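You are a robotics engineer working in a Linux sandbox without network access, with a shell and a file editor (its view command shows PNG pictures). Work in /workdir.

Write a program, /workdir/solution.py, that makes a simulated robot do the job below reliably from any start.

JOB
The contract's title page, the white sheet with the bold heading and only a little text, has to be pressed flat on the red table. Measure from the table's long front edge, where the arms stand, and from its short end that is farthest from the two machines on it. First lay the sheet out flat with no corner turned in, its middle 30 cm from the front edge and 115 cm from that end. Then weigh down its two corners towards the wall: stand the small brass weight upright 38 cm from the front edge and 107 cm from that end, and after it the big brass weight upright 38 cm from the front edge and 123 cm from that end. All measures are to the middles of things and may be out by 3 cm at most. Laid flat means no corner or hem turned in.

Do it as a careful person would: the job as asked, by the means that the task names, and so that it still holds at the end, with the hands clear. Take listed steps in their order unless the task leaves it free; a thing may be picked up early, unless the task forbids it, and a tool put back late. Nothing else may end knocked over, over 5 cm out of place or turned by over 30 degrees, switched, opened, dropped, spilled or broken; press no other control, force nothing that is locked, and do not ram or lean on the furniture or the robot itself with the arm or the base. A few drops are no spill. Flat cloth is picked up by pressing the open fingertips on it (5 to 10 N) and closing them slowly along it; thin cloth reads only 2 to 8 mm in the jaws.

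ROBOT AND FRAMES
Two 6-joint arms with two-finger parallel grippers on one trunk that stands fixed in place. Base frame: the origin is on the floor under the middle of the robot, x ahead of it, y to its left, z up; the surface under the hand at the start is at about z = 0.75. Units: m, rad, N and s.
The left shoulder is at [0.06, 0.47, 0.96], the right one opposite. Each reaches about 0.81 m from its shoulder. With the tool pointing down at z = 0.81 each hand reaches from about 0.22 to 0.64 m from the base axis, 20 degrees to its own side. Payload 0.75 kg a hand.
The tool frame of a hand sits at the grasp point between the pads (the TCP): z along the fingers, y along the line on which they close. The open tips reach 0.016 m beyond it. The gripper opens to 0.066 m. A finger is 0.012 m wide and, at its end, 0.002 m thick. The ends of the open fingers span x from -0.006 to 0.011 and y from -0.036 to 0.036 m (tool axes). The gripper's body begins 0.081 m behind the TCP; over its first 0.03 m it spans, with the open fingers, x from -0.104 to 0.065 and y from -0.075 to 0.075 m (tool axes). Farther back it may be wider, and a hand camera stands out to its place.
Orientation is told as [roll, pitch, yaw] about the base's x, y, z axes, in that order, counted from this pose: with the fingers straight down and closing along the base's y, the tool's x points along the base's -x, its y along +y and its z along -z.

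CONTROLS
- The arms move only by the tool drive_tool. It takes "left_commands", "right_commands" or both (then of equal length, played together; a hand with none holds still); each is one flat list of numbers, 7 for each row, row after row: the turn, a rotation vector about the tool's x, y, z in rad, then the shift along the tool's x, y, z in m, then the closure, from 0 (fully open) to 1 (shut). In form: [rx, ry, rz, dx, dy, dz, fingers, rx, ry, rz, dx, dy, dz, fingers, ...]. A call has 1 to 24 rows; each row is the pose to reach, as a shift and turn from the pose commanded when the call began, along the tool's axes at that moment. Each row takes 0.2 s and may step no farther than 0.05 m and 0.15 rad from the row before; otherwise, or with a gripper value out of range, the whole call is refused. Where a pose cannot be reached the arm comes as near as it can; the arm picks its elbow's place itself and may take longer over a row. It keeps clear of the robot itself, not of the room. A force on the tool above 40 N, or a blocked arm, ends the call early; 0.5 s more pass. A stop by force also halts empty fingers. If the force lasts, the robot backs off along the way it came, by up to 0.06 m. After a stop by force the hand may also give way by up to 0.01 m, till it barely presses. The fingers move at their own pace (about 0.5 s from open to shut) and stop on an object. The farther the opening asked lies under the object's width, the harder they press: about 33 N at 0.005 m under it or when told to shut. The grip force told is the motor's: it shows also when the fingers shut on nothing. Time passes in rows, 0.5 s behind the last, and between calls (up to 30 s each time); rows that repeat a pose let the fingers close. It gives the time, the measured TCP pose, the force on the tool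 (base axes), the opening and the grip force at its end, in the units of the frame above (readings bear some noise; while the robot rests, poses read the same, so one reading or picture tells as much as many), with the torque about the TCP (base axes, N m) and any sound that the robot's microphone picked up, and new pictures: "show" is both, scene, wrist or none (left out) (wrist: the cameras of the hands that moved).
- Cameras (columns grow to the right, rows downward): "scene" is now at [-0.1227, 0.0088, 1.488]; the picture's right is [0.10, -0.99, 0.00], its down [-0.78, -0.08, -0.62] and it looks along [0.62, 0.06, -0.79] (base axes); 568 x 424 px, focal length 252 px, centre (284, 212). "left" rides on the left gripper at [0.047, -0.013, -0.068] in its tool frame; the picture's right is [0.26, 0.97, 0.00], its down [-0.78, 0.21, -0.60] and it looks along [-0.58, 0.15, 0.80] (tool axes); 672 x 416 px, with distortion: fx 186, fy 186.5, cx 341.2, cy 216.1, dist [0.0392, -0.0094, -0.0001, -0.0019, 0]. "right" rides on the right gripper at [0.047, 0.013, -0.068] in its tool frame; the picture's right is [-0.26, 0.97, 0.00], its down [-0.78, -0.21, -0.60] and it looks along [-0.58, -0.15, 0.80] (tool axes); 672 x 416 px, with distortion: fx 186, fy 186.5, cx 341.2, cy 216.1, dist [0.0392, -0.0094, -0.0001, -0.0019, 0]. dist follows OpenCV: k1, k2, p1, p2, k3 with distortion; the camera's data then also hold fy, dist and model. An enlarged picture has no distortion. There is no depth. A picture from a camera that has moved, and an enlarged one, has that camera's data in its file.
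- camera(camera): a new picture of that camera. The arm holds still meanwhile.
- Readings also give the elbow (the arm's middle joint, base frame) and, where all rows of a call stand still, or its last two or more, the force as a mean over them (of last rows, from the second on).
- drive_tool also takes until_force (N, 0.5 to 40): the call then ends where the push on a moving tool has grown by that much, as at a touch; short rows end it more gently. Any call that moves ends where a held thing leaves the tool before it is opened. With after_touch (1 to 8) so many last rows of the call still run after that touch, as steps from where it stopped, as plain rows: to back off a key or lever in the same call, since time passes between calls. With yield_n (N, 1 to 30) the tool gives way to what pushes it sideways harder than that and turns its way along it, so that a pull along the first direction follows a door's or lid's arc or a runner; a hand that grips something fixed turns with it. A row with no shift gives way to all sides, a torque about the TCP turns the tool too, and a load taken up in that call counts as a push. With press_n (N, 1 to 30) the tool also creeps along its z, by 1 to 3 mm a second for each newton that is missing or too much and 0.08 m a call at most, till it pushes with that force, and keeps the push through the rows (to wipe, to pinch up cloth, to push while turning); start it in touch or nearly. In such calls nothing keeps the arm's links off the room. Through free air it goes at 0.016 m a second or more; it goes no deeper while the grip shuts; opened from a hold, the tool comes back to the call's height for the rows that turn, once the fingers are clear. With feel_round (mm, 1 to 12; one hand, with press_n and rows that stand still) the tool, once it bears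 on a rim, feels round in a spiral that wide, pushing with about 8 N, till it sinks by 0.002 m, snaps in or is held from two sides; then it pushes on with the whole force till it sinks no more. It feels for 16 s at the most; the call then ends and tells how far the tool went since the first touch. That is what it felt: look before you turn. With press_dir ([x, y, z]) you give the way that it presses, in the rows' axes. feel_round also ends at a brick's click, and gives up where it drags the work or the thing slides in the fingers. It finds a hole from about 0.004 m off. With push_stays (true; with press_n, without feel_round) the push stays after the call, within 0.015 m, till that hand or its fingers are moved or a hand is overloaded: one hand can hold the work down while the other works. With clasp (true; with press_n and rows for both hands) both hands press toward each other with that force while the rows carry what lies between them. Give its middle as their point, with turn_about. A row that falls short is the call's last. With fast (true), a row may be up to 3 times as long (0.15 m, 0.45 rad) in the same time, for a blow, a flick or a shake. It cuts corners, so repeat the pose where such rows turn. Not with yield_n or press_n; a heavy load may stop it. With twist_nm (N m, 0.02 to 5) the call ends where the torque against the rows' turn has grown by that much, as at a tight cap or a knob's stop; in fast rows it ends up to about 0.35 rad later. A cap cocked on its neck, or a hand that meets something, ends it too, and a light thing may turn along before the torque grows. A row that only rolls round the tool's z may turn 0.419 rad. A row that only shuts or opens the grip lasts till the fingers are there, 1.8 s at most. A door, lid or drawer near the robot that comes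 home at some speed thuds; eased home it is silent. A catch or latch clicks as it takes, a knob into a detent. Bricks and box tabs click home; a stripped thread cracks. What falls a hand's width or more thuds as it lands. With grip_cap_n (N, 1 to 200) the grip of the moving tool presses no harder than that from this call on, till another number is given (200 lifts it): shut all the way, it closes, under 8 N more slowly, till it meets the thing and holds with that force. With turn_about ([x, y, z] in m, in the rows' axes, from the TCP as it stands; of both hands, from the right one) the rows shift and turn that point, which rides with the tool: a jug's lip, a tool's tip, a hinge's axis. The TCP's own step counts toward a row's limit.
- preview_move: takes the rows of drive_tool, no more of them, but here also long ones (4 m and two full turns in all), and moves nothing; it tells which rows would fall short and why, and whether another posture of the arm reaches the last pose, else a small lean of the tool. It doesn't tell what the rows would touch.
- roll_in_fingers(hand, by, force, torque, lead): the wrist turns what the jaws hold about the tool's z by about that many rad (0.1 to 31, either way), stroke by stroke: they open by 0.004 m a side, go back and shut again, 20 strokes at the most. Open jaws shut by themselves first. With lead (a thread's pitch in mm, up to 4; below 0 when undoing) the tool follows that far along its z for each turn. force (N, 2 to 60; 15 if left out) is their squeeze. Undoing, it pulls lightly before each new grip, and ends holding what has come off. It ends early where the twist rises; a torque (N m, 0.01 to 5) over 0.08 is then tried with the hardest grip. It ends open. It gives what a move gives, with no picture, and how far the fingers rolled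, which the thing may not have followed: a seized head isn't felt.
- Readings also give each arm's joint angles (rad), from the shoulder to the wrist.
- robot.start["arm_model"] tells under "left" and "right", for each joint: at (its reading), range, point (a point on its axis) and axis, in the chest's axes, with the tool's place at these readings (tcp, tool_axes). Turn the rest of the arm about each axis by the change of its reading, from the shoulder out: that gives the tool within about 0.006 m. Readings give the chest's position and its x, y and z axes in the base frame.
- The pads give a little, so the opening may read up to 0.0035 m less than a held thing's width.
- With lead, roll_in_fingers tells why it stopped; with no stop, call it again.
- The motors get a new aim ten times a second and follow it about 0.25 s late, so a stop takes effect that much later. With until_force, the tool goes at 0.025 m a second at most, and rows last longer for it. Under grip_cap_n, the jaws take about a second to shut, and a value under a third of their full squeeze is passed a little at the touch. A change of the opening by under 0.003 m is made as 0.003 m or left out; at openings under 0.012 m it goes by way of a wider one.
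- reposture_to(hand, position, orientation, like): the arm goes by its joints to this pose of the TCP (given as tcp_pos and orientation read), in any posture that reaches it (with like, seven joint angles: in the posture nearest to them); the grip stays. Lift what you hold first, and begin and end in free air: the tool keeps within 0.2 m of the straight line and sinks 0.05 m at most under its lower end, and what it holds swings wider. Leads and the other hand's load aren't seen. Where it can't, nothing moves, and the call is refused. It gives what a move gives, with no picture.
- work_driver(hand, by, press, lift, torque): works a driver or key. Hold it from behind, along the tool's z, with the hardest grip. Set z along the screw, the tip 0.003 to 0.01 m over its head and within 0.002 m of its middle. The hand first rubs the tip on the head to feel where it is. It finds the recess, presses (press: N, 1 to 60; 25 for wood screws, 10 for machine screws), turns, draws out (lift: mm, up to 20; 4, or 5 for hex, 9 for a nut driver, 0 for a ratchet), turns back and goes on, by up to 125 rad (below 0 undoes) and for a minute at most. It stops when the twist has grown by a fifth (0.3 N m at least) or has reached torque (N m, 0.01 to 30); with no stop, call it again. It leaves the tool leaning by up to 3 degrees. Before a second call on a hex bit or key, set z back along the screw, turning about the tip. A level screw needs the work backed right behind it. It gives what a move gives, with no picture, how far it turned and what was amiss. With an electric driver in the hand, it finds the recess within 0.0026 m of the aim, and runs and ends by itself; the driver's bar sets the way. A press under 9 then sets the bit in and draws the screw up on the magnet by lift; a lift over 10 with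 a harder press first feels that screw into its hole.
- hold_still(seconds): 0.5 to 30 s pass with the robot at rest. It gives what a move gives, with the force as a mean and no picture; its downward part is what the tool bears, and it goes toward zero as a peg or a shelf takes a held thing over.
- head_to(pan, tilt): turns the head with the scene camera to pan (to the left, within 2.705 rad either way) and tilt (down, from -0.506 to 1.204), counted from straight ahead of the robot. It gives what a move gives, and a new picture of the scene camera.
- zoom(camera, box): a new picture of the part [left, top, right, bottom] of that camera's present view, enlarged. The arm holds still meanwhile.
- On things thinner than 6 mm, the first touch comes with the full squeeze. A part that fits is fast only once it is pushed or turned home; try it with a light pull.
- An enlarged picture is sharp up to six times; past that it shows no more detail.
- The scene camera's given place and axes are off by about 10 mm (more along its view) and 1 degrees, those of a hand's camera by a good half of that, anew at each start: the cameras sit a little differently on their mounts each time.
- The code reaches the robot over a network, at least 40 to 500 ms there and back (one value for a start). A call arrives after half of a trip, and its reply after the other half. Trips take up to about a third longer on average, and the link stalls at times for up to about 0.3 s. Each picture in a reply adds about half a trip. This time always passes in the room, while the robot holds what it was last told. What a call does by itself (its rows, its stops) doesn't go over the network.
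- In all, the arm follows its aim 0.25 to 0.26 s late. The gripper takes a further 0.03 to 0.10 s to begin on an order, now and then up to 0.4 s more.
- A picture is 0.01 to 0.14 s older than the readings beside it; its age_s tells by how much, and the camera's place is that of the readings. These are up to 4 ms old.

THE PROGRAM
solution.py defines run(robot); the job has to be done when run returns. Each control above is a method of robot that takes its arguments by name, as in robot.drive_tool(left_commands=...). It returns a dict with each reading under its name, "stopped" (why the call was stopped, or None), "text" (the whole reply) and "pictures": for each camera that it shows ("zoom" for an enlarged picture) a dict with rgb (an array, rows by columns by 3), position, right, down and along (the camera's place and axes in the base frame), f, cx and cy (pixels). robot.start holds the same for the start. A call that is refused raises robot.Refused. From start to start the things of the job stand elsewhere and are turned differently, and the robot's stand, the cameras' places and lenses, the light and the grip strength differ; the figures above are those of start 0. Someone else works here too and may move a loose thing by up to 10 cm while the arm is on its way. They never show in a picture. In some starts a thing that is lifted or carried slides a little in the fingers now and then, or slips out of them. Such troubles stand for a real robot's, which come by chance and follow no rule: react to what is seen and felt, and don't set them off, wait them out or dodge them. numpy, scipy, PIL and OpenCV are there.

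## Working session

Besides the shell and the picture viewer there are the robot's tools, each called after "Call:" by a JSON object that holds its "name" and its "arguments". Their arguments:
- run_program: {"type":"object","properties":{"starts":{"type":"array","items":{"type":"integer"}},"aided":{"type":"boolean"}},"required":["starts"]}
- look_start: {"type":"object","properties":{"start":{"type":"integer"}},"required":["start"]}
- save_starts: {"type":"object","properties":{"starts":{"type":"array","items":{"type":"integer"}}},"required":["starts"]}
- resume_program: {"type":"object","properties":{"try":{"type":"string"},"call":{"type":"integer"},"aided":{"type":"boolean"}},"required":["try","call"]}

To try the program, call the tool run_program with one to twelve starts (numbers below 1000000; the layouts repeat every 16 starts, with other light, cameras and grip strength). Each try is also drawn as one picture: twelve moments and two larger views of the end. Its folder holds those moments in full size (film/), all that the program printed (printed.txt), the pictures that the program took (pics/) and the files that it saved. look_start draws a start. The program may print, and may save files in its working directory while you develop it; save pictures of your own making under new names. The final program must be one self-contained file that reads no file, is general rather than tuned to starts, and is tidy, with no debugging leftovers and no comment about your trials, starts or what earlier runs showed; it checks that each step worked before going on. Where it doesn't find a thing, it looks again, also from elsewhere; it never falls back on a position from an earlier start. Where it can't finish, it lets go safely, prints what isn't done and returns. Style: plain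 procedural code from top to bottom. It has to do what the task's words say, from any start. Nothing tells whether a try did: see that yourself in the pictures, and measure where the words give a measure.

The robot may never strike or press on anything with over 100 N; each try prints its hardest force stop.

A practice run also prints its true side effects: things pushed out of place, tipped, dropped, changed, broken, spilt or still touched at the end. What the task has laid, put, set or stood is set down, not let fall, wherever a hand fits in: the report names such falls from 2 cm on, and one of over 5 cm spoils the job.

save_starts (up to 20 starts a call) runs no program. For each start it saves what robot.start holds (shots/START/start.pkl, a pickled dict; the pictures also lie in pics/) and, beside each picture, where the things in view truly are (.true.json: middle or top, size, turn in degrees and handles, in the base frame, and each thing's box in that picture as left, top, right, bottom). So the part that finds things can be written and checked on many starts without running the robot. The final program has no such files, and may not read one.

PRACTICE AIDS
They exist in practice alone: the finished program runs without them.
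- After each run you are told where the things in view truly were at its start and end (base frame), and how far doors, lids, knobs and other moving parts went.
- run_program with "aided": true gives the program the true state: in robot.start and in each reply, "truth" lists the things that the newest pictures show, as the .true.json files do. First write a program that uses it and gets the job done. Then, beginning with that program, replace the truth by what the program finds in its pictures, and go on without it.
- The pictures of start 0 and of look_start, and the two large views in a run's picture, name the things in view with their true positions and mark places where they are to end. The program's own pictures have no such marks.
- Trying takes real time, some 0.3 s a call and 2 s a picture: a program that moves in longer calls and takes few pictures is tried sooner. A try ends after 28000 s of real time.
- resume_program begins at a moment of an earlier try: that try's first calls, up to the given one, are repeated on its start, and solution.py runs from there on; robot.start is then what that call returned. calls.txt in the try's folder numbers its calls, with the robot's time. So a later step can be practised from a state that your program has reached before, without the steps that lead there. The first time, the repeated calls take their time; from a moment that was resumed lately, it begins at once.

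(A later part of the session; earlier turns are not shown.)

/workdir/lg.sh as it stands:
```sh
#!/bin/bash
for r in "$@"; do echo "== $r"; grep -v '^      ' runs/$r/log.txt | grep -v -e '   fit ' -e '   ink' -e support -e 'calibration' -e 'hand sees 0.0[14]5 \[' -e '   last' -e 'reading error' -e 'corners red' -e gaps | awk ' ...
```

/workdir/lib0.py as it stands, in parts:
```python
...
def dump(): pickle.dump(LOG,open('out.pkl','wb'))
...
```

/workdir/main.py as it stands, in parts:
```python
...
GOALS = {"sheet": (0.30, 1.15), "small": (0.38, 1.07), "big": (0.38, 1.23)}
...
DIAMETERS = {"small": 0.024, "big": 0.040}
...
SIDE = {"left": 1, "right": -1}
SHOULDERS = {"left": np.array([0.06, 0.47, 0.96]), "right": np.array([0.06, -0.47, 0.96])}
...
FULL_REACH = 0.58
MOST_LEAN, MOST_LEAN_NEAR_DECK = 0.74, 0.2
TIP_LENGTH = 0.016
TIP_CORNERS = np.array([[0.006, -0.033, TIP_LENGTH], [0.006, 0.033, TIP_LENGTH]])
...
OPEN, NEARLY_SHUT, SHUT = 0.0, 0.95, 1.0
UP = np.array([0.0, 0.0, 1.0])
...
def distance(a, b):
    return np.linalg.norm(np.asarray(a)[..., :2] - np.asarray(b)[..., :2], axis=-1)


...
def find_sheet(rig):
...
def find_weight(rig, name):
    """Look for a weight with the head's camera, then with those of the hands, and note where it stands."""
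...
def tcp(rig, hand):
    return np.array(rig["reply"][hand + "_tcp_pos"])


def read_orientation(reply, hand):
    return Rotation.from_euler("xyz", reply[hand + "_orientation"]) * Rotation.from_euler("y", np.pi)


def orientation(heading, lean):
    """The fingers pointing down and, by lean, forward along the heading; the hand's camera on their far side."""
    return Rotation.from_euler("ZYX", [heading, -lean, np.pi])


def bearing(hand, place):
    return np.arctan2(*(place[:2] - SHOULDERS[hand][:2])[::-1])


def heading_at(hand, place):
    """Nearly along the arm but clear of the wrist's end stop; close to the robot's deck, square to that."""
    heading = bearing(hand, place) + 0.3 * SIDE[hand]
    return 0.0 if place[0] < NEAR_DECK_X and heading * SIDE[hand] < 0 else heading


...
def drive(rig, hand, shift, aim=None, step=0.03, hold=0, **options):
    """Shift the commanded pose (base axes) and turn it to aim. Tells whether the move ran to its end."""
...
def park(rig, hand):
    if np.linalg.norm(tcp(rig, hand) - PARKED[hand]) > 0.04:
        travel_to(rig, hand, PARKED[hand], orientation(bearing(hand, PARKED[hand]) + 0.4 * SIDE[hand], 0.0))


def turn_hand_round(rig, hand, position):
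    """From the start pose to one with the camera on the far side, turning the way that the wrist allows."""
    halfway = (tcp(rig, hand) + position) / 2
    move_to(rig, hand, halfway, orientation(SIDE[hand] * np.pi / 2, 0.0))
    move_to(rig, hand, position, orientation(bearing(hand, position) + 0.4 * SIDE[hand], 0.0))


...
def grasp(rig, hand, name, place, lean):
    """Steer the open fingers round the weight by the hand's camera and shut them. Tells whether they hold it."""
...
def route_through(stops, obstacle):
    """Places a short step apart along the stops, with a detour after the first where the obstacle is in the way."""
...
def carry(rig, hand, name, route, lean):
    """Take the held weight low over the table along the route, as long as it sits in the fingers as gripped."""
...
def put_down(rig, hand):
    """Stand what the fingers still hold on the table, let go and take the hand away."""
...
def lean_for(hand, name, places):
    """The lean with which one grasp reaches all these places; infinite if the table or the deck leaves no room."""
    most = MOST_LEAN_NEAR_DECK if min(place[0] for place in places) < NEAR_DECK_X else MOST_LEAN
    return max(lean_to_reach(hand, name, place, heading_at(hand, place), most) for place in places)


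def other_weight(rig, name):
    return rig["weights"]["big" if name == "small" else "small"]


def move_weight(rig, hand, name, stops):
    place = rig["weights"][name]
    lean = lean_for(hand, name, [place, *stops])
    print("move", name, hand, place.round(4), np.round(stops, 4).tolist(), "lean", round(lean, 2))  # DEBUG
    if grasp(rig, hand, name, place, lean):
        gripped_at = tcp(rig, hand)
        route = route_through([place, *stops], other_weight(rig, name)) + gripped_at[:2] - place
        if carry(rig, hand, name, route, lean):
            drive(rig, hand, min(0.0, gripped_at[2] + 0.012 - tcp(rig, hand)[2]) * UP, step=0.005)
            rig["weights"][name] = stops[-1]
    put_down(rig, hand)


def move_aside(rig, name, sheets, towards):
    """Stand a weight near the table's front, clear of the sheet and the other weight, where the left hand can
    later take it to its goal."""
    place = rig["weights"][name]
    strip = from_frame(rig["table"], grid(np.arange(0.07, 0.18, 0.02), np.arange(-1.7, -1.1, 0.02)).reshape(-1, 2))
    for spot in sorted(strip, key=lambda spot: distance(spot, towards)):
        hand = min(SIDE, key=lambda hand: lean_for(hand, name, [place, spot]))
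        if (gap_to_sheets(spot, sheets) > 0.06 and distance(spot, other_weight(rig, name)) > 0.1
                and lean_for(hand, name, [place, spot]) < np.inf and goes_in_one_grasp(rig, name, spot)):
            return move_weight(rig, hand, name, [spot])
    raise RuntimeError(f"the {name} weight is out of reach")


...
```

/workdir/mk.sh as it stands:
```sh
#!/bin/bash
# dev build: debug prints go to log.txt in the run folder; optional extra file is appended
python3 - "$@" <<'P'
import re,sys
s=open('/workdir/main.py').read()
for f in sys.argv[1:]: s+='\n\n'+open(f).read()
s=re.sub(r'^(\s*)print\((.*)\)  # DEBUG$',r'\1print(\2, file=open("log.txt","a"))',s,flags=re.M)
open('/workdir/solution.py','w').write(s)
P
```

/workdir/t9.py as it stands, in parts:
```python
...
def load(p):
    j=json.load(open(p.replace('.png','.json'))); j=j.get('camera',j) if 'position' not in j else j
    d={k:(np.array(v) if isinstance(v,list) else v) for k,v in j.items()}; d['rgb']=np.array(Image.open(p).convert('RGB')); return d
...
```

View /workdir/runs/026_start46/film.png

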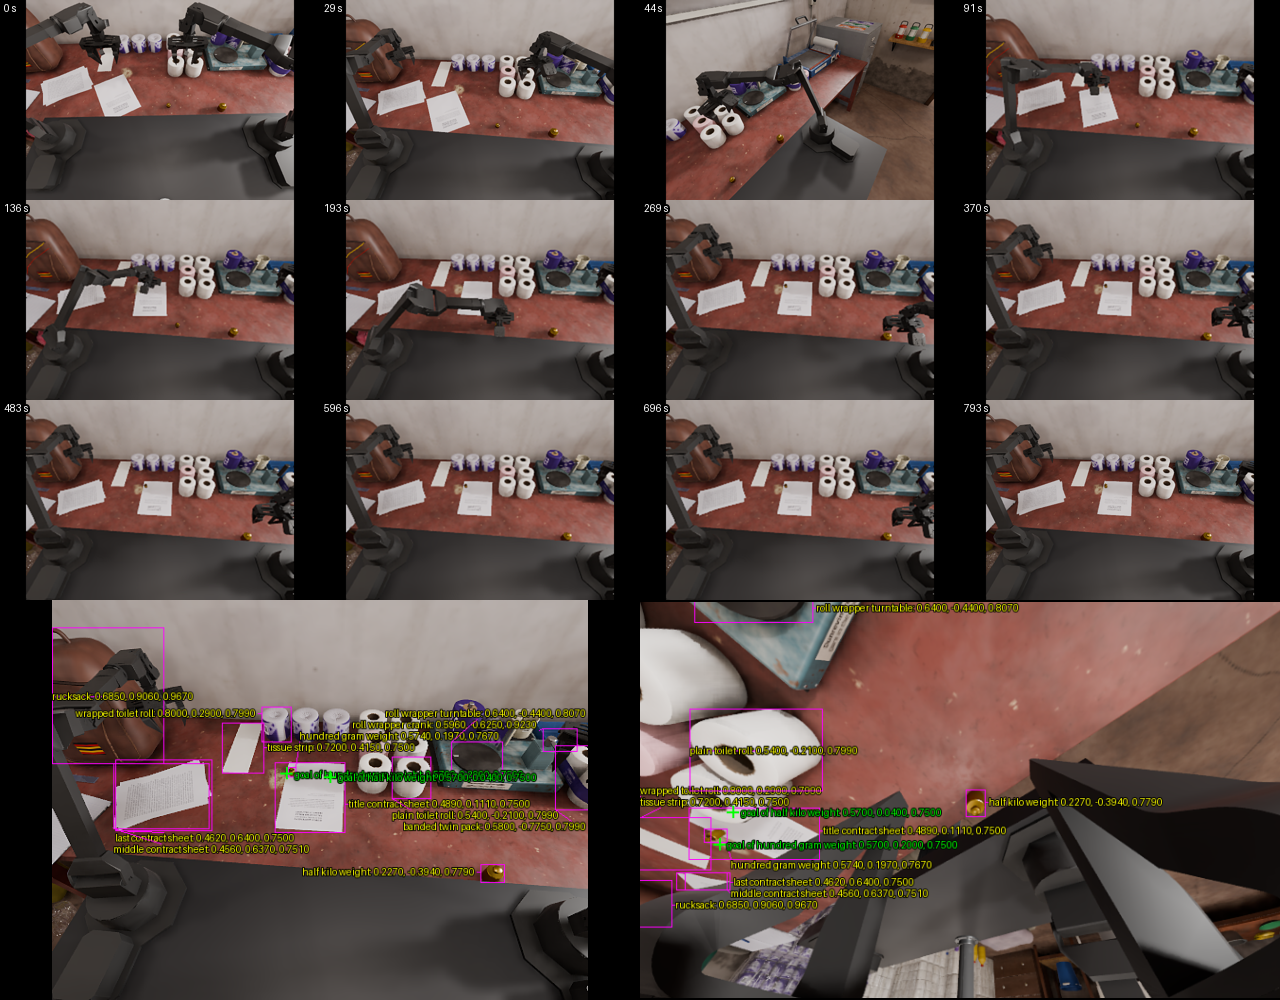

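```bash
cd /workdir && cat > exp6.py <<'P'
import pickle
def run(robot):
    rig = {"robot": robot, "reply": robot.start, "gaze": None, "wide": None, "table": None,
           "weights": {}, "undone": list(GOALS),
           "aim": {hand: read_orientation(robot.start, hand) for hand in SIDE},
           "grip": {hand: OPEN for hand in SIDE},
           "fix": {camera: np.zeros(6) for camera in ("scene", "left", "right")}}
    hand = "right"
    turn_hand_round(rig, hand, np.array([0.42, -0.17, 1.0]))
    park(rig, hand)
    out = {}
    def row(p, aim):
        a = rig["aim"][hand]
        return [*(a.inv() * aim).as_rotvec(), *a.inv().apply(p - tcp(rig, hand)), 0.0]
    first = True
    for x in (0.205, 0.215, 0.23, 0.25):
        for y in (-0.25, -0.33, -0.39, -0.44, -0.48, -0.54):
            for heading in (0.0, 0.4, -0.4):
                line = []
                for lean in (0.2, 0.0, -0.15, -0.3, -0.45, -0.6):
                    aim = orientation(heading, lean)
                    p = np.array([x, y, 0.775])
                    rows = row(p + [0, 0, 0.16], aim) + row(p + [0, 0, 0.07], aim) + row(p + [0, 0, 0.03], aim) + row(p, aim)
                    r = robot.preview_move(right_commands=rows)
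                    if first:
                        print({k: v for k, v in r.items() if k != "pictures"}); first = False
                    ok = "every row is in reach" in r["text"]
                    out[x, y, heading, lean] = r["text"]
                    line.append("ok" if ok else "--")
                print(x, y, heading, *line, file=open("log.txt", "a"))
    pickle.dump(out, open("out.pkl", "wb"))
P
./mk.sh exp6.py
```

```text
(no output)
```

Call:
{"name": "run_program", "arguments": {"starts": [46]}}

```text
start 46: the program ran to its end; ended at 121 s after 435 calls; force stops 0; side effects: none; picture: runs/027_start46/film.png
truly, at the start (base frame, m): title contract sheet middle [0.36, 0.29, 0.75], its own corners [[0.54, 0.267, 0.75], [0.442, 0.452, 0.75], [0.18, 0.313, 0.75], [0.278, 0.128, 0.75]], 100% lying open; hundred gram weight middle [0.274, -0.033, 0.767], turned -129.0 degrees; half kilo weight middle [0.249, -0.332, 0.779], turned -72.0 degrees; plain toilet roll middle [0.55, -0.09, 0.799], turned -150.0 degrees; plain toilet roll middle [0.54, -0.21, 0.799], turned 0.0 degrees; plain toilet roll middle [0.67, -0.095, 0.799], turned -80.0 degrees; plain toilet roll middle [0.66, -0.22, 0.799], turned 70.0 degrees
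truly, at the end (base frame, m): title contract sheet middle [0.36, 0.29, 0.75], its own corners [[0.54, 0.267, 0.75], [0.442, 0.452, 0.75], [0.18, 0.313, 0.75], [0.278, 0.128, 0.75]], 100% lying open; hundred gram weight middle [0.274, -0.033, 0.767], turned -129.0 degrees; half kilo weight middle [0.249, -0.332, 0.779], turned -72.0 degrees; roll wrapper crank middle [0.596, -0.625, 0.923], turned to 0.0 degrees (shut 0.0, open 360.0); roll wrapper turntable middle [0.64, -0.44, 0.807], turned to 0.0 degrees (shut 0.0, open 360.0); plain toilet roll middle [0.54, -0.21, 0.799], turned 0.0 degrees; banded twin pack middle [0.58, -0.775, 0.799], turned 0.0 degrees
truly, parts that move: roll wrapper turntable turns from 0 (shut) to 360 (open) degrees: 0 at the start, 0 to 0 on the way, 0 at the end; roll wrapper crank turns from 0 (shut) to 360 (open) degrees: 0 at the start, 0 to 0 on the way, 0 at the end
{'stopped': None, 'text': "right hand would fall short: row 4 (row 4: the arm would meet the robot's body; short by 0.02 m and 0.0 rad; no clear posture reaches the last pose from here; it does with the tool turned by [-0.175, 0.192, -0.035] rad about the base axes)", 'right hand would fall short': "row 4 (row 4: the arm would meet the robot's body; short by 0.02 m and 0.0 rad; no clear posture reaches the last pose from here; it does with the tool turned by [-0.175, 0.192, -0.035] rad about the base axes)"}
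```

```bash
cd /workdir && echo "x y heading | lean .2 0 -.15 -.3 -.45 -.6"; cat runs/027_start46/log.txt | grep -v '^   '; python3 - <<'P'
import pickle,collections,re
o=pickle.load(open('runs/027_start46/out.pkl','rb'))
c=collections.Counter(re.sub(r'[-\d.]+','#',v)[:150] for v in o.values())
for k,v in c.most_common(12): print(v,k)
for k in [(0.205,-0.48,0.0,-0.3),(0.205,-0.48,0.0,-0.6),(0.215,-0.44,0.0,-0.3),(0.23,-0.48,0.0,-0.6)]: print(k,o[k])
P
```

```text
x y heading | lean .2 0 -.15 -.3 -.45 -.6
0.205 -0.25 0.0 -- ok ok ok ok ok
0.205 -0.25 0.4 -- -- -- -- ok ok
0.205 -0.25 -0.4 -- -- -- -- ok ok
0.205 -0.33 0.0 -- ok ok ok ok ok
0.205 -0.33 0.4 -- -- -- -- ok ok
0.205 -0.33 -0.4 -- -- -- -- ok ok
0.205 -0.39 0.0 -- -- -- ok ok ok
0.205 -0.39 0.4 -- -- -- -- -- --
0.205 -0.39 -0.4 -- -- -- -- ok ok
0.205 -0.44 0.0 -- -- -- -- ok --
0.205 -0.44 0.4 -- -- -- -- -- --
0.205 -0.44 -0.4 -- -- -- -- ok ok
0.205 -0.48 0.0 -- -- -- -- -- --
0.205 -0.48 0.4 -- -- -- -- -- --
0.205 -0.48 -0.4 -- -- -- -- ok ok
0.205 -0.54 0.0 -- -- -- -- -- --
0.205 -0.54 0.4 -- -- -- -- -- --
0.205 -0.54 -0.4 -- -- -- -- -- --
0.215 -0.25 0.0 ok ok ok ok ok ok
0.215 -0.25 0.4 -- -- -- ok ok ok
0.215 -0.25 -0.4 -- -- -- ok ok ok
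0.215 -0.33 0.0 ok ok ok ok ok ok
0.215 -0.33 0.4 -- -- -- ok ok ok
0.215 -0.33 -0.4 -- -- ok ok ok ok
0.215 -0.39 0.0 -- -- -- ok ok ok
0.215 -0.39 0.4 -- -- -- -- -- --
0.215 -0.39 -0.4 -- -- -- ok ok ok
0.215 -0.44 0.0 -- -- -- -- -- --
0.215 -0.44 0.4 -- -- -- -- -- --
0.215 -0.44 -0.4 -- -- -- -- ok ok
0.215 -0.48 0.0 -- -- -- -- -- --
0.215 -0.48 0.4 -- -- -- -- -- --
0.215 -0.48 -0.4 -- -- -- -- ok ok
0.215 -0.54 0.0 -- -- -- -- -- --
0.215 -0.54 0.4 -- -- -- -- -- --
0.215 -0.54 -0.4 -- -- -- -- -- --
0.23 -0.25 0.0 ok ok ok ok ok ok
0.23 -0.25 0.4 -- ok ok ok ok ok
0.23 -0.25 -0.4 -- ok ok ok ok ok
0.23 -0.33 0.0 ok ok ok ok ok ok
0.23 -0.33 0.4 -- ok ok ok ok ok
0.23 -0.33 -0.4 -- ok ok ok ok ok
0.23 -0.39 0.0 -- -- -- ok ok ok
0.23 -0.39 0.4 -- -- -- -- -- --
0.23 -0.39 -0.4 -- ok ok ok ok ok
0.23 -0.44 0.0 -- -- -- ok -- --
0.23 -0.44 0.4 -- -- -- -- -- --
0.23 -0.44 -0.4 -- -- -- ok ok ok
0.23 -0.48 0.0 -- -- -- -- -- --
0.23 -0.48 0.4 -- -- -- -- -- --
0.23 -0.48 -0.4 -- -- -- ok ok ok
0.23 -0.54 0.0 -- -- -- -- -- --
0.23 -0.54 0.4 -- -- -- -- -- --
0.23 -0.54 -0.4 -- -- -- -- -- --
0.25 -0.25 0.0 ok ok ok ok ok ok
0.25 -0.25 0.4 ok ok ok ok ok ok
0.25 -0.25 -0.4 ok ok ok ok ok ok
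0.25 -0.33 0.0 ok ok ok ok ok ok
0.25 -0.33 0.4 -- ok ok ok ok ok
0.25 -0.33 -0.4 ok ok ok ok ok ok
0.25 -0.39 0.0 -- -- ok ok ok ok
0.25 -0.39 0.4 -- -- -- -- -- --
0.25 -0.39 -0.4 ok ok ok ok ok ok
0.25 -0.44 0.0 -- -- ok ok -- --
0.25 -0.44 0.4 -- -- -- -- -- --
0.25 -0.44 -0.4 -- -- ok ok ok ok
0.25 -0.48 0.0 -- -- -- -- -- --
0.25 -0.48 0.4 -- -- -- -- -- --
0.25 -0.48 -0.4 -- -- ok ok ok ok
0.25 -0.54 0.0 -- -- -- -- -- --
0.25 -0.54 0.4 -- -- -- -- -- --
0.25 -0.54 -0.4 -- -- -- -- -- --
165 every row is in reach
114 right hand would fall short: row #, #, #, # (row #: joint # at its end (# is at the shoulder); short by # m and # rad; no clear posture reaches the la
48 right hand would fall short: row #, #, #, # (row #: joint # at its end (# is at the shoulder); short by # m and # rad; another posture of the arm reac
41 right hand would fall short: row #, # (row #: the arm would meet the robot's body; short by # m and # rad; no clear posture reaches the last pose from
36 right hand would fall short: row # (row #: the arm would meet the robot's body; short by # m and # rad; no clear posture reaches the last pose from he
20 right hand would fall short: row #, #, # (row #: the arm would meet the robot's body; short by # m and # rad; no clear posture reaches the last pose f
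4 right hand would fall short: row #, #, # (row #: joint # at its end (# is at the shoulder); short by # m and # rad; another posture of the arm reaches
2 right hand would fall short: row # (row #: joint # at its end (# is at the shoulder); short by # m and # rad; another posture of the arm reaches the l
1 right hand would fall short: row #, #, # (row #: joint # at its end (# is at the shoulder); short by # m and # rad; no clear posture reaches the last 
1 right hand would fall short: row #, # (row #: joint # at its end (# is at the shoulder); short by # m and # rad; another posture of the arm reaches th
(0.205, -0.48, 0.0, -0.3) right hand would fall short: row 1, 2, 3, 4 (row 1: joint 6 at its end (1 is at the shoulder); short by 0.063 m and 0.209 rad; no clear posture reaches the last pose from here; it does with the tool turned by [-0.175, 0.192, 0.052] rad about the base axes)
(0.205, -0.48, 0.0, -0.6) right hand would fall short: row 1, 2, 3, 4 (row 1: joint 6 at its end (1 is at the shoulder); short by 0.06 m and 0.262 rad; no clear posture reaches the last pose from here; it does with the tool turned by [0.209, 0.0, -0.14] rad about the base axes)
(0.215, -0.44, 0.0, -0.3) right hand would fall short: row 4 (row 4: the arm would meet the robot's body; short by 0.009 m and 0.0 rad; no clear posture reaches the last pose from here; it does with the tool turned by [-0.175, 0.192, 0.052] rad about the base axes)
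(0.23, -0.48, 0.0, -0.6) right hand would fall short: row 1, 2, 3, 4 (row 1: joint 6 at its end (1 is at the shoulder); short by 0.052 m and 0.262 rad; no clear posture reaches the last pose from here; it does with the tool turned by [0.209, 0.0, -0.14] rad about the base axes)
```

```bash
cd /workdir && python3 - <<'P'
import json,glob
for s in range(16):
    f=glob.glob(f'shots/{s}/pics/*scene.true.json') or glob.glob(f'shots/{s}/**/*scene*.true.json',recursive=True)
    t=json.load(open(f[0]))
    t=t if isinstance(t,list) else t.get('things',t)
    print(s,[(x['name'][:7],x.get('middle')) for x in t if 'weight' in x['name'] or 'title' in x['name']])
P
python3 - <<'P'
s=open('/workdir/main.py').read()
s=s.replace('''    heading = bearing(hand, place) + 0.3 * SIDE[hand]
    return 0.0 if''','''    heading = bearing(hand, place) + SIDE[hand] * np.interp(distance(place, SHOULDERS[hand]), [0.2, 0.26], [0.6, 0.3])
    return 0.0 if''')
old=s[s.index('def move_weight('):s.index('def move_aside(')]
new='''def move_weight(rig, hand, name, stops):
    """Take a weight along the stops; one that stands too close to the robot for that is only brought farther out."""
    place = rig["weights"][name]
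    lean = lean_for(hand, name, [place, *stops])
    print("move", name, hand, place.round(4), np.round(stops, 4).tolist(), "lean", round(lean, 2))  # DEBUG
    held = grasp(rig, hand, name, place, lean)
    if not held and "robot's body" in rig["reply"]["text"]:
        park(rig, hand)
        hand, lean, stops = "left" if place[1] > 0 else "right", BACK_LEAN, [place + [0.07, 0.0]]
        print("move out", name, hand)  # DEBUG
        held = grasp(rig, hand, name, place, lean)
    if held:
        gripped_at = tcp(rig, hand)
        route = route_through([place, *stops], other_weight(rig, name)) + gripped_at[:2] - place
        if carry(rig, hand, name, route, lean):
            drive(rig, hand, min(0.0, gripped_at[2] + 0.012 - tcp(rig, hand)[2]) * UP, step=0.005)
            rig["weights"][name] = stops[-1]
    put_down(rig, hand)


'''
s=s.replace(old,new)
s=s.replace('MOST_LEAN, MOST_LEAN_NEAR_DECK = 0.74, 0.2\n','MOST_LEAN, MOST_LEAN_NEAR_DECK, BACK_LEAN = 0.74, 0.2, -0.45\n')
open('/workdir/main.py','w').write(s)
P
cat > exp7.py <<'P'
_do = do_steps
def do_steps(rig):
    sheet = find_sheet(rig)
    for name in DIAMETERS:
        find_weight(rig, name)
    k = int(rig["weights"]["big"][1] * 1000) % 3
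    big = [(0.217, -0.45), (0.217, -0.40), (0.225, -0.49)][K.pop(0) if K else k]
    for name, spot in [("big", big), ("small", (0.206, [-0.07, 0.06, 0.0][k]))]:
        for _ in range(3):
            find_weight(rig, name)
            place = rig["weights"][name]
            spot = np.array(spot)
            if distance(place, spot) < 0.012: break
            hand = "left" if place[1] + spot[1] > 0 else "right"
            print("setup", name, hand, place, spot, file=open("log.txt", "a"))
            if grasp(rig, hand, name, place, BACK_LEAN):
                g = tcp(rig, hand)
                route = route_through([place, spot], other_weight(rig, name)) + g[:2] - place
                carry(rig, hand, name, route, BACK_LEAN)
                drive(rig, hand, min(0.0, g[2] + 0.012 - tcp(rig, hand)[2]) * UP, step=0.005)
            put_down(rig, hand)
    _do(rig)
K = []
P
./mk.sh exp7.py && python3 -c "import solution; print('ok')"
```

```text
0 [('title c', None), ('hundred', None), ('half ki', None)]
1 [('title c', None), ('hundred', None), ('half ki', None)]
2 [('title c', None), ('hundred', None), ('half ki', None)]
3 [('title c', None), ('hundred', None), ('half ki', None)]
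4 [('title c', None), ('hundred', None), ('half ki', None)]
5 [('title c', None), ('hundred', None), ('half ki', None)]
6 [('title c', None), ('hundred', None), ('half ki', None)]
7 [('title c', None), ('hundred', None), ('half ki', None)]
8 [('title c', None), ('hundred', None), ('half ki', None)]
9 [('title c', None), ('hundred', None), ('half ki', None)]
10 [('title c', None), ('hundred', None), ('half ki', None)]
11 [('title c', None), ('hundred', None), ('half ki', None)]
12 [('title c', None), ('hundred', None), ('half ki', None)]
13 [('title c', None), ('hundred', None), ('half ki', None)]
14 [('title c', None), ('hundred', None), ('half ki', None)]
15 [('title c', None), ('hundred', None), ('half ki', None)]
ok
```

Call:
{"name": "run_program", "arguments": {"starts": [46,33,35,37]}}

```text
start 46: the program ran to its end; ended at 699 s after 539 calls; force stops 0; side effects: none; picture: runs/028_start46/film.png
truly, at the start (base frame, m): title contract sheet middle [0.36, 0.29, 0.75], its own corners [[0.54, 0.267, 0.75], [0.442, 0.452, 0.75], [0.18, 0.313, 0.75], [0.278, 0.128, 0.75]], 100% lying open; hundred gram weight middle [0.274, -0.033, 0.767], turned -129.0 degrees; half kilo weight middle [0.249, -0.332, 0.779], turned -72.0 degrees; plain toilet roll middle [0.55, -0.09, 0.799], turned -150.0 degrees; plain toilet roll middle [0.54, -0.21, 0.799], turned 0.0 degrees; plain toilet roll middle [0.67, -0.095, 0.799], turned -80.0 degrees; plain toilet roll middle [0.66, -0.22, 0.799], turned 70.0 degrees
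truly, at the end (base frame, m): title contract sheet middle [0.491, 0.124, 0.75], its own corners [[0.644, 0.025, 0.75], [0.635, 0.234, 0.75], [0.338, 0.223, 0.75], [0.347, 0.013, 0.75]], 100% lying open; hundred gram weight middle [0.575, 0.198, 0.767], turned -139.0 degrees; half kilo weight middle [0.57, 0.039, 0.779], turned -12.0 degrees; last contract sheet middle [0.462, 0.64, 0.75], its own corners [[0.455, 0.458, 0.75], [0.631, 0.573, 0.75], [0.469, 0.822, 0.75], [0.293, 0.707, 0.75]], 100% lying open; middle contract sheet middle [0.456, 0.637, 0.751], its own corners [[0.42, 0.459, 0.751], [0.612, 0.544, 0.751], [0.492, 0.815, 0.75], [0.3, 0.73, 0.75]], 100% lying open; roll wrapper crank middle [0.596, -0.625, 0.923], turned to 0.0 degrees (shut 0.0, open 360.0); tissue strip middle [0.72, 0.415, 0.75], its own corners [[0.572, 0.361, 0.75], [0.872, 0.371, 0.75], [0.868, 0.469, 0.75], [0.568, 0.459, 0.75]], 100% lying open; roll wrapper turntable middle [0.64, -0.44, 0.807], turned to 0.0 degrees (shut 0.0, open 360.0); rucksack middle [0.685, 0.906, 0.967], turned 4.0 degrees; wrapped toilet roll middle [0.8, 0.29, 0.799], turned -40.0 degrees; plain toilet roll middle [0.54, -0.21, 0.799], turned 0.0 degrees; banded twin pack middle [0.58, -0.775, 0.799], turned 0.0 degrees
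truly, parts that move: roll wrapper turntable turns from 0 (shut) to 360 (open) degrees: 0 at the start, 0 to 0 on the way, 0 at the end; roll wrapper crank turns from 0 (shut) to 360 (open) degrees: 0 at the start, 0 to 0 on the way, 0 at the end
Done: the title page lies at its place under both weights.

start 33: the program ran to its end; ended at 736 s after 577 calls; force stops 0; side effects: none; picture: runs/028_start33/film.png
truly, at the start (base frame, m): title contract sheet middle [0.36, 0.34, 0.75], its own corners [[0.54, 0.317, 0.75], [0.442, 0.502, 0.75], [0.18, 0.363, 0.75], [0.278, 0.178, 0.75]], 100% lying open; hundred gram weight middle [0.243, 0.135, 0.767], turned 146.0 degrees; half kilo weight middle [0.229, -0.312, 0.779], turned -17.0 degrees; plain toilet roll middle [0.55, -0.04, 0.799], turned -150.0 degrees; plain toilet roll middle [0.54, -0.16, 0.799], turned 0.0 degrees; plain toilet roll middle [0.67, -0.045, 0.799], turned -80.0 degrees; plain toilet roll middle [0.66, -0.17, 0.799], turned 70.0 degrees; tissue strip middle [0.72, 0.465, 0.75], its own corners [[0.572, 0.411, 0.75], [0.872, 0.421, 0.75], [0.868, 0.519, 0.75], [0.568, 0.509, 0.75]], 100% lying open; wrapped toilet roll middle [0.8, 0.34, 0.799], turned -40.0 degrees; wrapped toilet roll middle [0.8, 0.22, 0.799], turned -65.0 degrees; middle contract sheet middle [0.456, 0.687, 0.751], its own corners [[0.42, 0.509, 0.751], [0.612, 0.594, 0.751], [0.492, 0.865, 0.75], [0.3, 0.78, 0.75]], 100% lying open; last contract sheet middle [0.462, 0.69, 0.75], its own corners [[0.455, 0.508, 0.75], [0.631, 0.623, 0.75], [0.469, 0.872, 0.75], [0.293, 0.757, 0.75]], 100% lying open
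truly, at the end (base frame, m): title contract sheet middle [0.493, 0.165, 0.75], its own corners [[0.641, 0.059, 0.75], [0.643, 0.269, 0.75], [0.346, 0.272, 0.75], [0.344, 0.062, 0.75]], 100% lying open; hundred gram weight middle [0.576, 0.248, 0.767], turned -159.0 degrees; half kilo weight middle [0.567, 0.088, 0.779], turned 45.0 degrees; roll wrapper crank middle [0.596, -0.575, 0.923], turned to 0.0 degrees (shut 0.0, open 360.0); middle contract sheet middle [0.456, 0.687, 0.751], its own corners [[0.42, 0.509, 0.751], [0.612, 0.594, 0.751], [0.492, 0.865, 0.75], [0.3, 0.78, 0.75]], 100% lying open; last contract sheet middle [0.462, 0.69, 0.75], its own corners [[0.455, 0.508, 0.75], [0.631, 0.623, 0.75], [0.469, 0.872, 0.75], [0.293, 0.757, 0.75]], 100% lying open; tissue strip middle [0.72, 0.465, 0.75], its own corners [[0.572, 0.411, 0.75], [0.872, 0.421, 0.75], [0.868, 0.519, 0.75], [0.568, 0.509, 0.75]], 100% lying open; wrapped toilet roll middle [0.8, 0.34, 0.799], turned -40.0 degrees; roll wrapper turntable middle [0.64, -0.39, 0.807], turned to 0.0 degrees (shut 0.0, open 360.0); banded twin pack middle [0.58, -0.725, 0.799], turned 0.0 degrees; rucksack middle [0.685, 0.956, 0.967], turned 4.0 degrees; wrapped toilet roll middle [0.8, 0.22, 0.799], turned -65.0 degrees
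truly, parts that move: roll wrapper turntable turns from 0 (shut) to 360 (open) degrees: 0 at the start, 0 to 0 on the way, 0 at the end; roll wrapper crank turns from 0 (shut) to 360 (open) degrees: 0 at the start, 0 to 0 on the way, 0 at the end
Done: the title page lies at its place under both weights.

start 35: the program ran to its end; ended at 536 s after 525 calls; force stops 0; side effects: none; picture: runs/028_start35/film.png
truly, at the start (base frame, m): title contract sheet middle [0.36, 0.34, 0.75], its own corners [[0.54, 0.317, 0.75], [0.442, 0.502, 0.75], [0.18, 0.363, 0.75], [0.278, 0.178, 0.75]], 100% lying open; hundred gram weight middle [0.286, 0.075, 0.767], turned 153.0 degrees; half kilo weight middle [0.31, -0.41, 0.779], turned -107.0 degrees; plain toilet roll middle [0.55, -0.04, 0.799], turned -150.0 degrees; plain toilet roll middle [0.54, -0.16, 0.799], turned 0.0 degrees; tissue strip middle [0.72, 0.465, 0.75], its own corners [[0.572, 0.411, 0.75], [0.872, 0.421, 0.75], [0.868, 0.519, 0.75], [0.568, 0.509, 0.75]], 100% lying open; plain toilet roll middle [0.67, -0.045, 0.799], turned -80.0 degrees; plain toilet roll middle [0.66, -0.17, 0.799], turned 70.0 degrees; wrapped toilet roll middle [0.8, 0.34, 0.799], turned -40.0 degrees; middle contract sheet middle [0.456, 0.687, 0.751], its own corners [[0.42, 0.509, 0.751], [0.612, 0.594, 0.751], [0.492, 0.865, 0.75], [0.3, 0.78, 0.75]], 100% lying open; last contract sheet middle [0.462, 0.69, 0.75], its own corners [[0.455, 0.508, 0.75], [0.631, 0.623, 0.75], [0.469, 0.872, 0.75], [0.293, 0.757, 0.75]], 100% lying open; wrapped toilet roll middle [0.8, 0.22, 0.799], turned -65.0 degrees
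truly, at the end (base frame, m): title contract sheet middle [0.492, 0.162, 0.75], its own corners [[0.641, 0.058, 0.75], [0.639, 0.268, 0.75], [0.342, 0.266, 0.75], [0.344, 0.056, 0.75]], 100% lying open; hundred gram weight middle [0.58, 0.246, 0.767], turned 146.0 degrees; half kilo weight middle [0.574, 0.088, 0.779], turned -42.0 degrees; roll wrapper crank middle [0.596, -0.575, 0.923], turned to 0.0 degrees (shut 0.0, open 360.0); middle contract sheet middle [0.456, 0.687, 0.751], its own corners [[0.42, 0.509, 0.751], [0.612, 0.594, 0.751], [0.492, 0.865, 0.75], [0.3, 0.78, 0.75]], 100% lying open; last contract sheet middle [0.462, 0.69, 0.75], its own corners [[0.455, 0.508, 0.75], [0.631, 0.623, 0.75], [0.469, 0.872, 0.75], [0.293, 0.757, 0.75]], 100% lying open; tissue strip middle [0.72, 0.465, 0.75], its own corners [[0.572, 0.411, 0.75], [0.872, 0.421, 0.75], [0.868, 0.519, 0.75], [0.568, 0.509, 0.75]], 100% lying open; wrapped toilet roll middle [0.8, 0.34, 0.799], turned -40.0 degrees; roll wrapper turntable middle [0.64, -0.39, 0.807], turned to 0.0 degrees (shut 0.0, open 360.0); banded twin pack middle [0.58, -0.725, 0.799], turned 0.0 degrees; wrapped toilet roll middle [0.8, 0.22, 0.799], turned -65.0 degrees; rucksack middle [0.685, 0.956, 0.967], turned 4.0 degrees
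truly, parts that move: roll wrapper turntable turns from 0 (shut) to 360 (open) degrees: 0 at the start, 0 to 0 on the way, 0 at the end; roll wrapper crank turns from 0 (shut) to 360 (open) degrees: 0 at the start, 0 to 0 on the way, 0 at the end
Done: the title page lies at its place under both weights.

start 37: the program ran to its end; ended at 695 s after 517 calls; force stops 0; side effects: none; picture: runs/028_start37/film.png
truly, at the start (base frame, m): title contract sheet middle [0.36, 0.39, 0.75], its own corners [[0.54, 0.367, 0.75], [0.442, 0.552, 0.75], [0.18, 0.413, 0.75], [0.278, 0.228, 0.75]], 100% lying open; hundred gram weight middle [0.279, 0.086, 0.767], turned 1.0 degrees; half kilo weight middle [0.297, -0.337, 0.779], turned 95.0 degrees; plain toilet roll middle [0.54, -0.11, 0.799], turned 0.0 degrees; plain toilet roll middle [0.55, 0.01, 0.799], turned -150.0 degrees; plain toilet roll middle [0.66, -0.12, 0.799], turned 70.0 degrees; plain toilet roll middle [0.67, 0.005, 0.799], turned -80.0 degrees
truly, at the end (base frame, m): title contract sheet middle [0.492, 0.21, 0.75], its own corners [[0.641, 0.106, 0.75], [0.64, 0.316, 0.75], [0.343, 0.314, 0.75], [0.344, 0.104, 0.75]], 100% lying open; hundred gram weight middle [0.576, 0.3, 0.767], turned 5.0 degrees; half kilo weight middle [0.575, 0.141, 0.779], turned 157.0 degrees; roll wrapper crank middle [0.596, -0.525, 0.923], turned to 0.0 degrees (shut 0.0, open 360.0); tissue strip middle [0.72, 0.515, 0.75], its own corners [[0.572, 0.461, 0.75], [0.872, 0.471, 0.75], [0.868, 0.569, 0.75], [0.568, 0.559, 0.75]], 100% lying open; middle contract sheet middle [0.456, 0.737, 0.751], its own corners [[0.42, 0.559, 0.751], [0.612, 0.644, 0.751], [0.492, 0.915, 0.75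], [0.3, 0.83, 0.75]], 100% lying open; last contract sheet middle [0.462, 0.74, 0.75], its own corners [[0.455, 0.558, 0.75], [0.631, 0.673, 0.75], [0.469, 0.922, 0.75], [0.293, 0.807, 0.75]], 100% lying open; wrapped toilet roll middle [0.8, 0.39, 0.799], turned -40.0 degrees; banded twin pack middle [0.58, -0.675, 0.799], turned 0.0 degrees; roll wrapper turntable middle [0.64, -0.34, 0.807], turned to 0.0 degrees (shut 0.0, open 360.0); wrapped toilet roll middle [0.8, 0.27, 0.799], turned -65.0 degrees; banded twin pack middle [0.58, -0.79, 0.799], turned 0.0 degrees
truly, parts that move: roll wrapper turntable turns from 0 (shut) to 360 (open) degrees: 0 at the start, 0 to 0 on the way, 0 at the end; roll wrapper crank turns from 0 (shut) to 360 (open) degrees: 0 at the start, 0 to 0 on the way, 0 at the end
Done: the title page lies at its place under both weights.
```

```bash
cd /workdir && cp main.py old/main_v8.py && ./lg.sh 028_start46 028_start33 028_start35 028_start37 | grep -v -e "under hand" -e "stroke spot" | cut -c1-190
```

```text
== 028_start46
table [1.884e-01 1.271e+00 6.000e-04]
setup big right [ 0.2486347 -0.3310167] [ 0.225 -0.49 ]
   hand sees 0.045 None
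setup big right [ 0.27135557 -0.38717023] [ 0.225 -0.49 ]
   hand sees 0.0 [0.0019 0.0018]
0.99 0.98 0.96 0.97 0.97 
setup small right [ 0.27331507 -0.03198122] [0.206 0.   ]
   hand sees 0.0 [-0.0012  0.001 ]
0.97 0.97 0.98 0.96 
look 159.9 sheet [-0.13   0.169  0.487] small [-0.362 -0.196] big [-0.342 -0.54 ]
look 189.9 sheet [-0.089  0.126  0.495] small [-0.362 -0.196] big [-0.342 -0.54 ]
look 217.7 sheet [-0.054  0.093  0.421] small [-0.362 -0.196] big [-0.342 -0.54 ]
look 244.9 sheet [-0.026  0.058  0.306] small [-0.362 -0.196] big [-0.342 -0.54 ]
look 270.6 sheet [-0.011  0.045  0.243] small [-0.362 -0.196] big [-0.342 -0.54 ]
look 300.8 sheet [-0.004  0.008  0.138] small [-0.362 -0.196] big [-0.342 -0.54 ]
look 328.2 sheet [ 0.005 -0.006  0.089] small [-0.362 -0.196] big [-0.342 -0.54 ]
look 356.4 sheet [0.001 0.003 0.038] small [-0.362 -0.196] big [-0.342 -0.54 ]
move small left [0.2075 0.0052] [[0.4491, 0.2012], [0.5691, 0.2012]] lean 0.14
   !! None ["left hand out of reach, approached as far as the arm can: row 1 (row 1: the arm would meet the robot's body; short by 0.003 m and 0.0 rad)"]
move out small left
   hand sees 0.0 [-0.0012  0.0014]
0.63 
look 425.1 sheet [0.001 0.003 0.038] small [-0.352 -0.214] big [-0.342 -0.54 ]
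move small left [ 0.2168 -0.0129] [[0.4491, 0.2012], [0.5691, 0.2012]] lean 0.14
   hand sees 0.0 [-0.0024 -0.0016]
0.88 0.86 0.87 0.87 0.87 0.82 0.7 0.71 0.7 0.69 0.68 0.68 0.68 0.71 0.78 0.78 0.77 
look 500.7 sheet [0.    0.003 0.039] small [ 0.004 -0.003] big [-0.342 -0.54 ]
move big right [ 0.2274 -0.4988] [[0.3593, -0.0489]] lean 0.09
   !! None ["right hand out of reach, approached as far as the arm can: row 2 (row 2: the arm would meet the robot's body; short by 0.008 m and 0.0 rad)"]
move out big right
   hand sees 0.0 [-0.001   0.0014]
0.98 0.98 0.97 0.96 
look 555.9 sheet [0.    0.003 0.039] small [ 0.006 -0.002] big [-0.271 -0.538]
move big right [ 0.2978 -0.4965] [[0.3593, -0.0489]] lean 0.09
   hand sees 0.0 [-0.0006  0.0002]
0.99 0.98 0.98 0.98 0.97 0.97 0.96 0.96 0.97 0.96 0.96 0.97 0.96 0.96 0.96 0.95 0.94 
look 629.0 sheet [0.001 0.003 0.039] small [ 0.005 -0.002] big [-0.209 -0.081]
move big left [ 0.36   -0.0401] [[0.4492, 0.0412], [0.5692, 0.0412]] lean 0.74
   hand sees 0.0 [ 0.0003 -0.0017]
0.99 0.99 0.98 0.98 0.97 0.97 0.97 0.96 0.96 0.97 0.96 
look 696.3 sheet [0.    0.003 0.039] small [ 0.004 -0.002] big [-0.001 -0.002]
Done: the title page lies at its place under both weights.
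== 028_start33
  3.588e-01  3.388e-01  4.885e-01] 0.0003
table [1.879e-01 1.317e+00 3.000e-04]
setup big right [ 0.22728202 -0.31255589] [ 0.217 -0.45 ]
   hand sees 0.0 [0.0007 0.0016]
0.98 0.98 0.98 0.97 0.97 0.89 
setup small left [0.24100386 0.13429694] [ 0.206 -0.07 ]
   hand sees 0.0 [-0.0019  0.0017]
0.93 0.91 0.94 0.94 0.93 0.92 0.93 0.94 
   !! None ['left hand out of reach, approached as far as the arm can: row 3 (row 3: the arm is stretched; short by 0.007 m and 0.0 rad)']
look 164.1 sheet [-0.13   0.172  0.488] small [-0.36  -0.322] big [-0.351 -0.54 ]
look 206.4 sheet [-0.008  0.035 -0.008] small [-0.36  -0.322] big [-0.351 -0.54 ]
look 235.8 sheet [ 0.003 -0.003 -0.013] small [-0.36  -0.322] big [-0.351 -0.54 ]
move small left [ 0.2079 -0.0752] [[0.4483, 0.2471], [0.5683, 0.2471]] lean 0.2
   hand sees 0.045 None
look 252.5 sheet [ 0.003 -0.003 -0.013] small [-0.336 -0.378] big [-0.351 -0.54 ]
move small right [ 0.2325 -0.1304] [[0.3584, -0.0029]] lean 0.03
   hand sees 0.0 [0.0019 0.0003]
0.95 0.95 0.97 0.97 0.96 0.95 0.95 
look 308.8 sheet [ 0.003 -0.003 -0.013] small [-0.207 -0.244] big [-0.352 -0.541]
move small left [0.3613 0.0029] [[0.4483, 0.2471], [0.5683, 0.2471]] lean 0.05
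   hand sees 0.0 [0.001  0.0009]
0.98 0.97 0.94 0.76 0.76 0.76 0.64 
look 363.7 sheet [ 0.003 -0.003 -0.011] small [-0.147 -0.089] big [-0.352 -0.541]
move small left [0.421  0.1583] [[0.4483, 0.2471], [0.5683, 0.2471]] lean 0.05
   hand sees 0.0 [-0.002   0.0009]
0.99 0.98 0.98 0.97 0.98 0.97 0.98 0.95 0.92 0.94 
look 425.9 sheet [ 0.003 -0.003 -0.012] small [ 0.006 -0.001] big [-0.352 -0.541]
move big right [ 0.2168 -0.4535] [[0.3584, -0.0029]] lean 0.2
   !! None ["right hand out of reach, approached as far as the arm can: row 5 (row 5: the arm would meet the robot's body; short by 0.019 m and 0.0 rad)"]
move out big right
   hand sees 0.0 [ 0.0009 -0.0002]
0.98 0.99 0.99 0.99 
look 478.6 sheet [ 0.003 -0.003 -0.012] small [ 0.008 -0.   ] big [-0.278 -0.542]
move big right [ 0.2906 -0.4547] [[0.3584, -0.0029]] lean 0.2
   !! None ["right hand out of reach, approached as far as the arm can: row 3 (row 3: the arm would meet the robot's body; short by 0.009 m and 0.0 rad)"]
move out big right
   hand sees 0.0 [ 0.0033 -0.0007]
0.98 0.98 0.98 0.99 
look 540.4 sheet [ 0.003 -0.003 -0.012] small [ 0.007 -0.   ] big [-0.206 -0.541]
move big right [ 0.3627 -0.4539] [[0.3584, -0.0029]] lean 0.31
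   hand sees 0.0 [-0.0002 -0.0022]
0.98 0.98 0.98 0.98 0.92 0.92 0.92 0.91 0.92 0.91 0.92 0.91 0.92 0.91 0.91 0.9 0.9 
look 615.6 sheet [ 0.003 -0.003 -0.011] small [ 0.007 -0.001] big [-0.208 -0.086]
move big left [0.3604 0.0009] [[0.4484, 0.0871], [0.5684, 0.0871]] lean 0.74
   hand sees 0.0 [ 0.0006 -0.0001]
0.98 0.98 0.34 
look 667.8 sheet [ 0.003 -0.003 -0.012] small [ 0.007 -0.001] big [-0.169 -0.064]
move big left [0.3998 0.0229] [[0.4484, 0.0871], [0.5684, 0.0871]] lean 0.74
   hand sees 0.0 [-0.0002  0.0018]
0.99 0.98 0.98 0.97 0.97 0.96 0.96 0.96 0.95 
look 732.5 sheet [ 0.003 -0.003 -0.012] small [ 0.007 -0.   ] big [-0.003 -0.   ]
Done: the title page lies at its place under both weights.
== 028_start35
table [1.886e-01 1.317e+00 2.000e-04]
setup big right [ 0.31016075 -0.41071869] [ 0.217 -0.45 ]
   hand sees 0.0 [0.0005 0.0001]
0.99 0.97 0.97 0.97 0.97 
setup small left [0.28405521 0.07381288] [ 0.206 -0.07 ]
   hand sees 0.0 [-0.0013 -0.0022]
0.97 0.97 0.97 0.97 0.96 0.95 0.93 
   !! None ['left hand out of reach, approached as far as the arm can: row 6 (row 6: the arm is stretched; short by 0.014 m and 0.0 rad)']
look 129.0 sheet [-0.13   0.172  0.488] small [-0.363 -0.319] big [-0.35  -0.538]
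look 153.9 sheet [-0.071  0.115  0.369] small [-0.363 -0.319] big [-0.35  -0.538]
look 180.5 sheet [-0.02   0.048  0.16 ] small [-0.363 -0.319] big [-0.35  -0.538]
look 207.6 sheet [ 0.001 -0.005 -0.003] small [-0.363 -0.319] big [-0.35  -0.538]
move small left [ 0.2062 -0.0715] [[0.4488, 0.247], [0.5688, 0.2471]] lean 0.2
   !! None ["left hand out of reach, approached as far as the arm can: row 1 (row 1: the arm would meet the robot's body; short by 0.006 m and 0.0 rad)"]
move out small right
   hand sees 0.0 [-0.0009  0.0001]
0.93 0.91 0.92 0.91 
look 268.3 sheet [ 0.001 -0.005 -0.003] small [-0.29  -0.317] big [-0.35  -0.538]
move small left [ 0.2783 -0.0703] [[0.4488, 0.247], [0.5688, 0.2471]] lean 0.2
   hand sees 0.0 [-0.0008  0.    ]
0.95 0.95 0.95 0.89 0.9 0.92 0.84 0.83 0.83 0.82 0.83 0.83 0.83 0.82 0.83 0.84 0.85 0.85 
look 330.7 sheet [ 0.001 -0.005 -0.003] small [ 0.01  -0.001] big [-0.35  -0.538]
move big right [ 0.219  -0.4509] [[0.3588, -0.003]] lean 0.2
   !! None ["right hand out of reach, approached as far as the arm can: row 5 (row 5: the arm would meet the robot's body; short by 0.013 m and 0.0 rad)"]
move out big right
   hand sees 0.0 [0.0005 0.0017]
0.98 0.98 0.98 0.98 
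look 372.4 sheet [ 0.001 -0.005 -0.003] small [ 0.011 -0.003] big [-0.278 -0.539]
move big right [ 0.2909 -0.4521] [[0.3588, -0.003]] lean 0.2
   !! None ["right hand out of reach, approached as far as the arm can: row 3 (row 3: the arm would meet the robot's body; short by 0.007 m and 0.0 rad)"]
move out big right
   hand sees 0.0 [0.0003 0.0002]
0.98 0.98 0.98 0.98 
look 421.1 sheet [ 0.001 -0.005 -0.003] small [ 0.011 -0.003] big [-0.209 -0.54 ]
move big right [ 0.3603 -0.4525] [[0.3588, -0.003]] lean 0.31
   hand sees 0.0 [-0.0031 -0.0001]
0.99 0.99 0.98 0.97 0.96 0.96 0.96 0.96 0.95 0.96 0.96 0.94 0.93 0.94 0.93 0.95 
look 478.0 sheet [ 0.001 -0.005 -0.003] small [ 0.008 -0.002] big [-0.208 -0.087]
move big left [0.3604 0.0005] [[0.4488, 0.087], [0.5688, 0.0871]] lean 0.74
   hand sees 0.0 [-0.0011 -0.0014]
0.99 0.98 0.98 0.97 0.96 0.95 0.96 0.95 0.96 0.96 
look 534.4 sheet [ 0.001 -0.006  0.007] small [ 0.011 -0.002] big [ 0.003 -0.   ]
Done: the title page lies at its place under both weights.
== 028_start37
  3.592e-01  3.906e-01  4.885e-01] 0.0003
table [1.884e-01 1.369e+00 1.000e-04]
setup big right [ 0.29686103 -0.335856  ] [ 0.217 -0.4  ]
   hand sees 0.0 [0.0027 0.0032]
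0.98 0.98 0.98 0.98 0.98 
setup small left [0.27976386 0.08652922] [0.206 0.06 ]
   hand sees 0.0 [ 0.0011 -0.0016]
0.95 0.93 0.93 0.9 
look 169.3 sheet [-0.129  0.172  0.488] small [-0.364 -0.243] big [-0.349 -0.541]
look 216.6 sheet [-0.009  0.036 -0.01 ] small [-0.364 -0.242] big [-0.349 -0.541]
look 246.3 sheet [ 0.001 -0.005 -0.007] small [-0.364 -0.243] big [-0.349 -0.541]
move small left [0.2045 0.0565] [[0.4486, 0.299], [0.5686, 0.2991]] lean 0.0
   hand sees 0.0 [0.0013 0.0011]
   !! None ["left hand out of reach, approached as far as the arm can: row 1 (row 1: the arm would meet the robot's body; short by 0.009 m and 0.0 rad)"]
move out small left
   hand sees 0.0 [ 0.     -0.0021]
0.57 
look 317.8 sheet [ 0.001 -0.005 -0.007] small [-0.354 -0.263] big [-0.35  -0.541]
move small left [0.2146 0.0359] [[0.4486, 0.299], [0.5686, 0.2991]] lean 0.0
   hand sees 0.045 None
look 337.9 sheet [ 0.001 -0.005 -0.007] small [-0.283 -0.213] big [-0.349 -0.541]
move small left [0.2855 0.0856] [[0.4486, 0.299], [0.5686, 0.2991]] lean 0.0
   hand sees 0.0 [-0.0003 -0.0015]
0.96 0.96 0.91 0.87 0.87 0.87 0.86 0.83 0.81 0.81 0.82 0.85 0.86 0.86 0.86 
look 417.7 sheet [ 0.001 -0.005 -0.006] small [0.007 0.003] big [-0.349 -0.541]
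move big right [ 0.2191 -0.402 ] [[0.3586, 0.049]] lean 0.2
   !! None ["right hand out of reach, approached as far as the arm can: row 1 (row 1: the arm would meet the robot's body; short by 0.005 m and 0.0 rad)"]
move out big right
   hand sees 0.0 [-0.0001  0.0019]
0.98 0.98 0.98 0.99 
look 475.9 sheet [ 0.001 -0.005 -0.006] small [0.005 0.003] big [-0.276 -0.544]
move big right [ 0.2924 -0.405 ] [[0.3586, 0.049]] lean 0.2
   !! None ["right hand out of reach, approached as far as the arm can: row 3 (row 3: the arm would meet the robot's body; short by 0.004 m and 0.0 rad)"]
move out big right
   hand sees 0.0 [-0.0012  0.0021]
0.98 0.93 0.98 0.98 
look 542.1 sheet [ 0.001 -0.005 -0.006] small [0.006 0.002] big [-0.205 -0.544]
move big right [ 0.364  -0.4048] [[0.3586, 0.049]] lean 0.56
   hand sees 0.0 [0.0018 0.0027]
0.99 0.99 0.99 0.99 0.98 0.98 0.98 0.98 0.98 0.98 0.93 0.93 0.98 0.94 0.98 0.98 0.98 
look 623.2 sheet [ 0.001 -0.005 -0.006] small [0.005 0.003] big [-0.204 -0.081]
move big left [0.3644 0.0584] [[0.4486, 0.139], [0.5686, 0.1391]] lean 0.61
   hand sees 0.0 [ 0.0008 -0.0007]
0.98 0.98 0.96 0.95 0.94 0.95 0.94 0.94 0.94 0.94 
look 691.1 sheet [ 0.002 -0.008  0.006] small [0.007 0.002] big [0.004 0.003]
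Done: the title page lies at its place under both weights.
```

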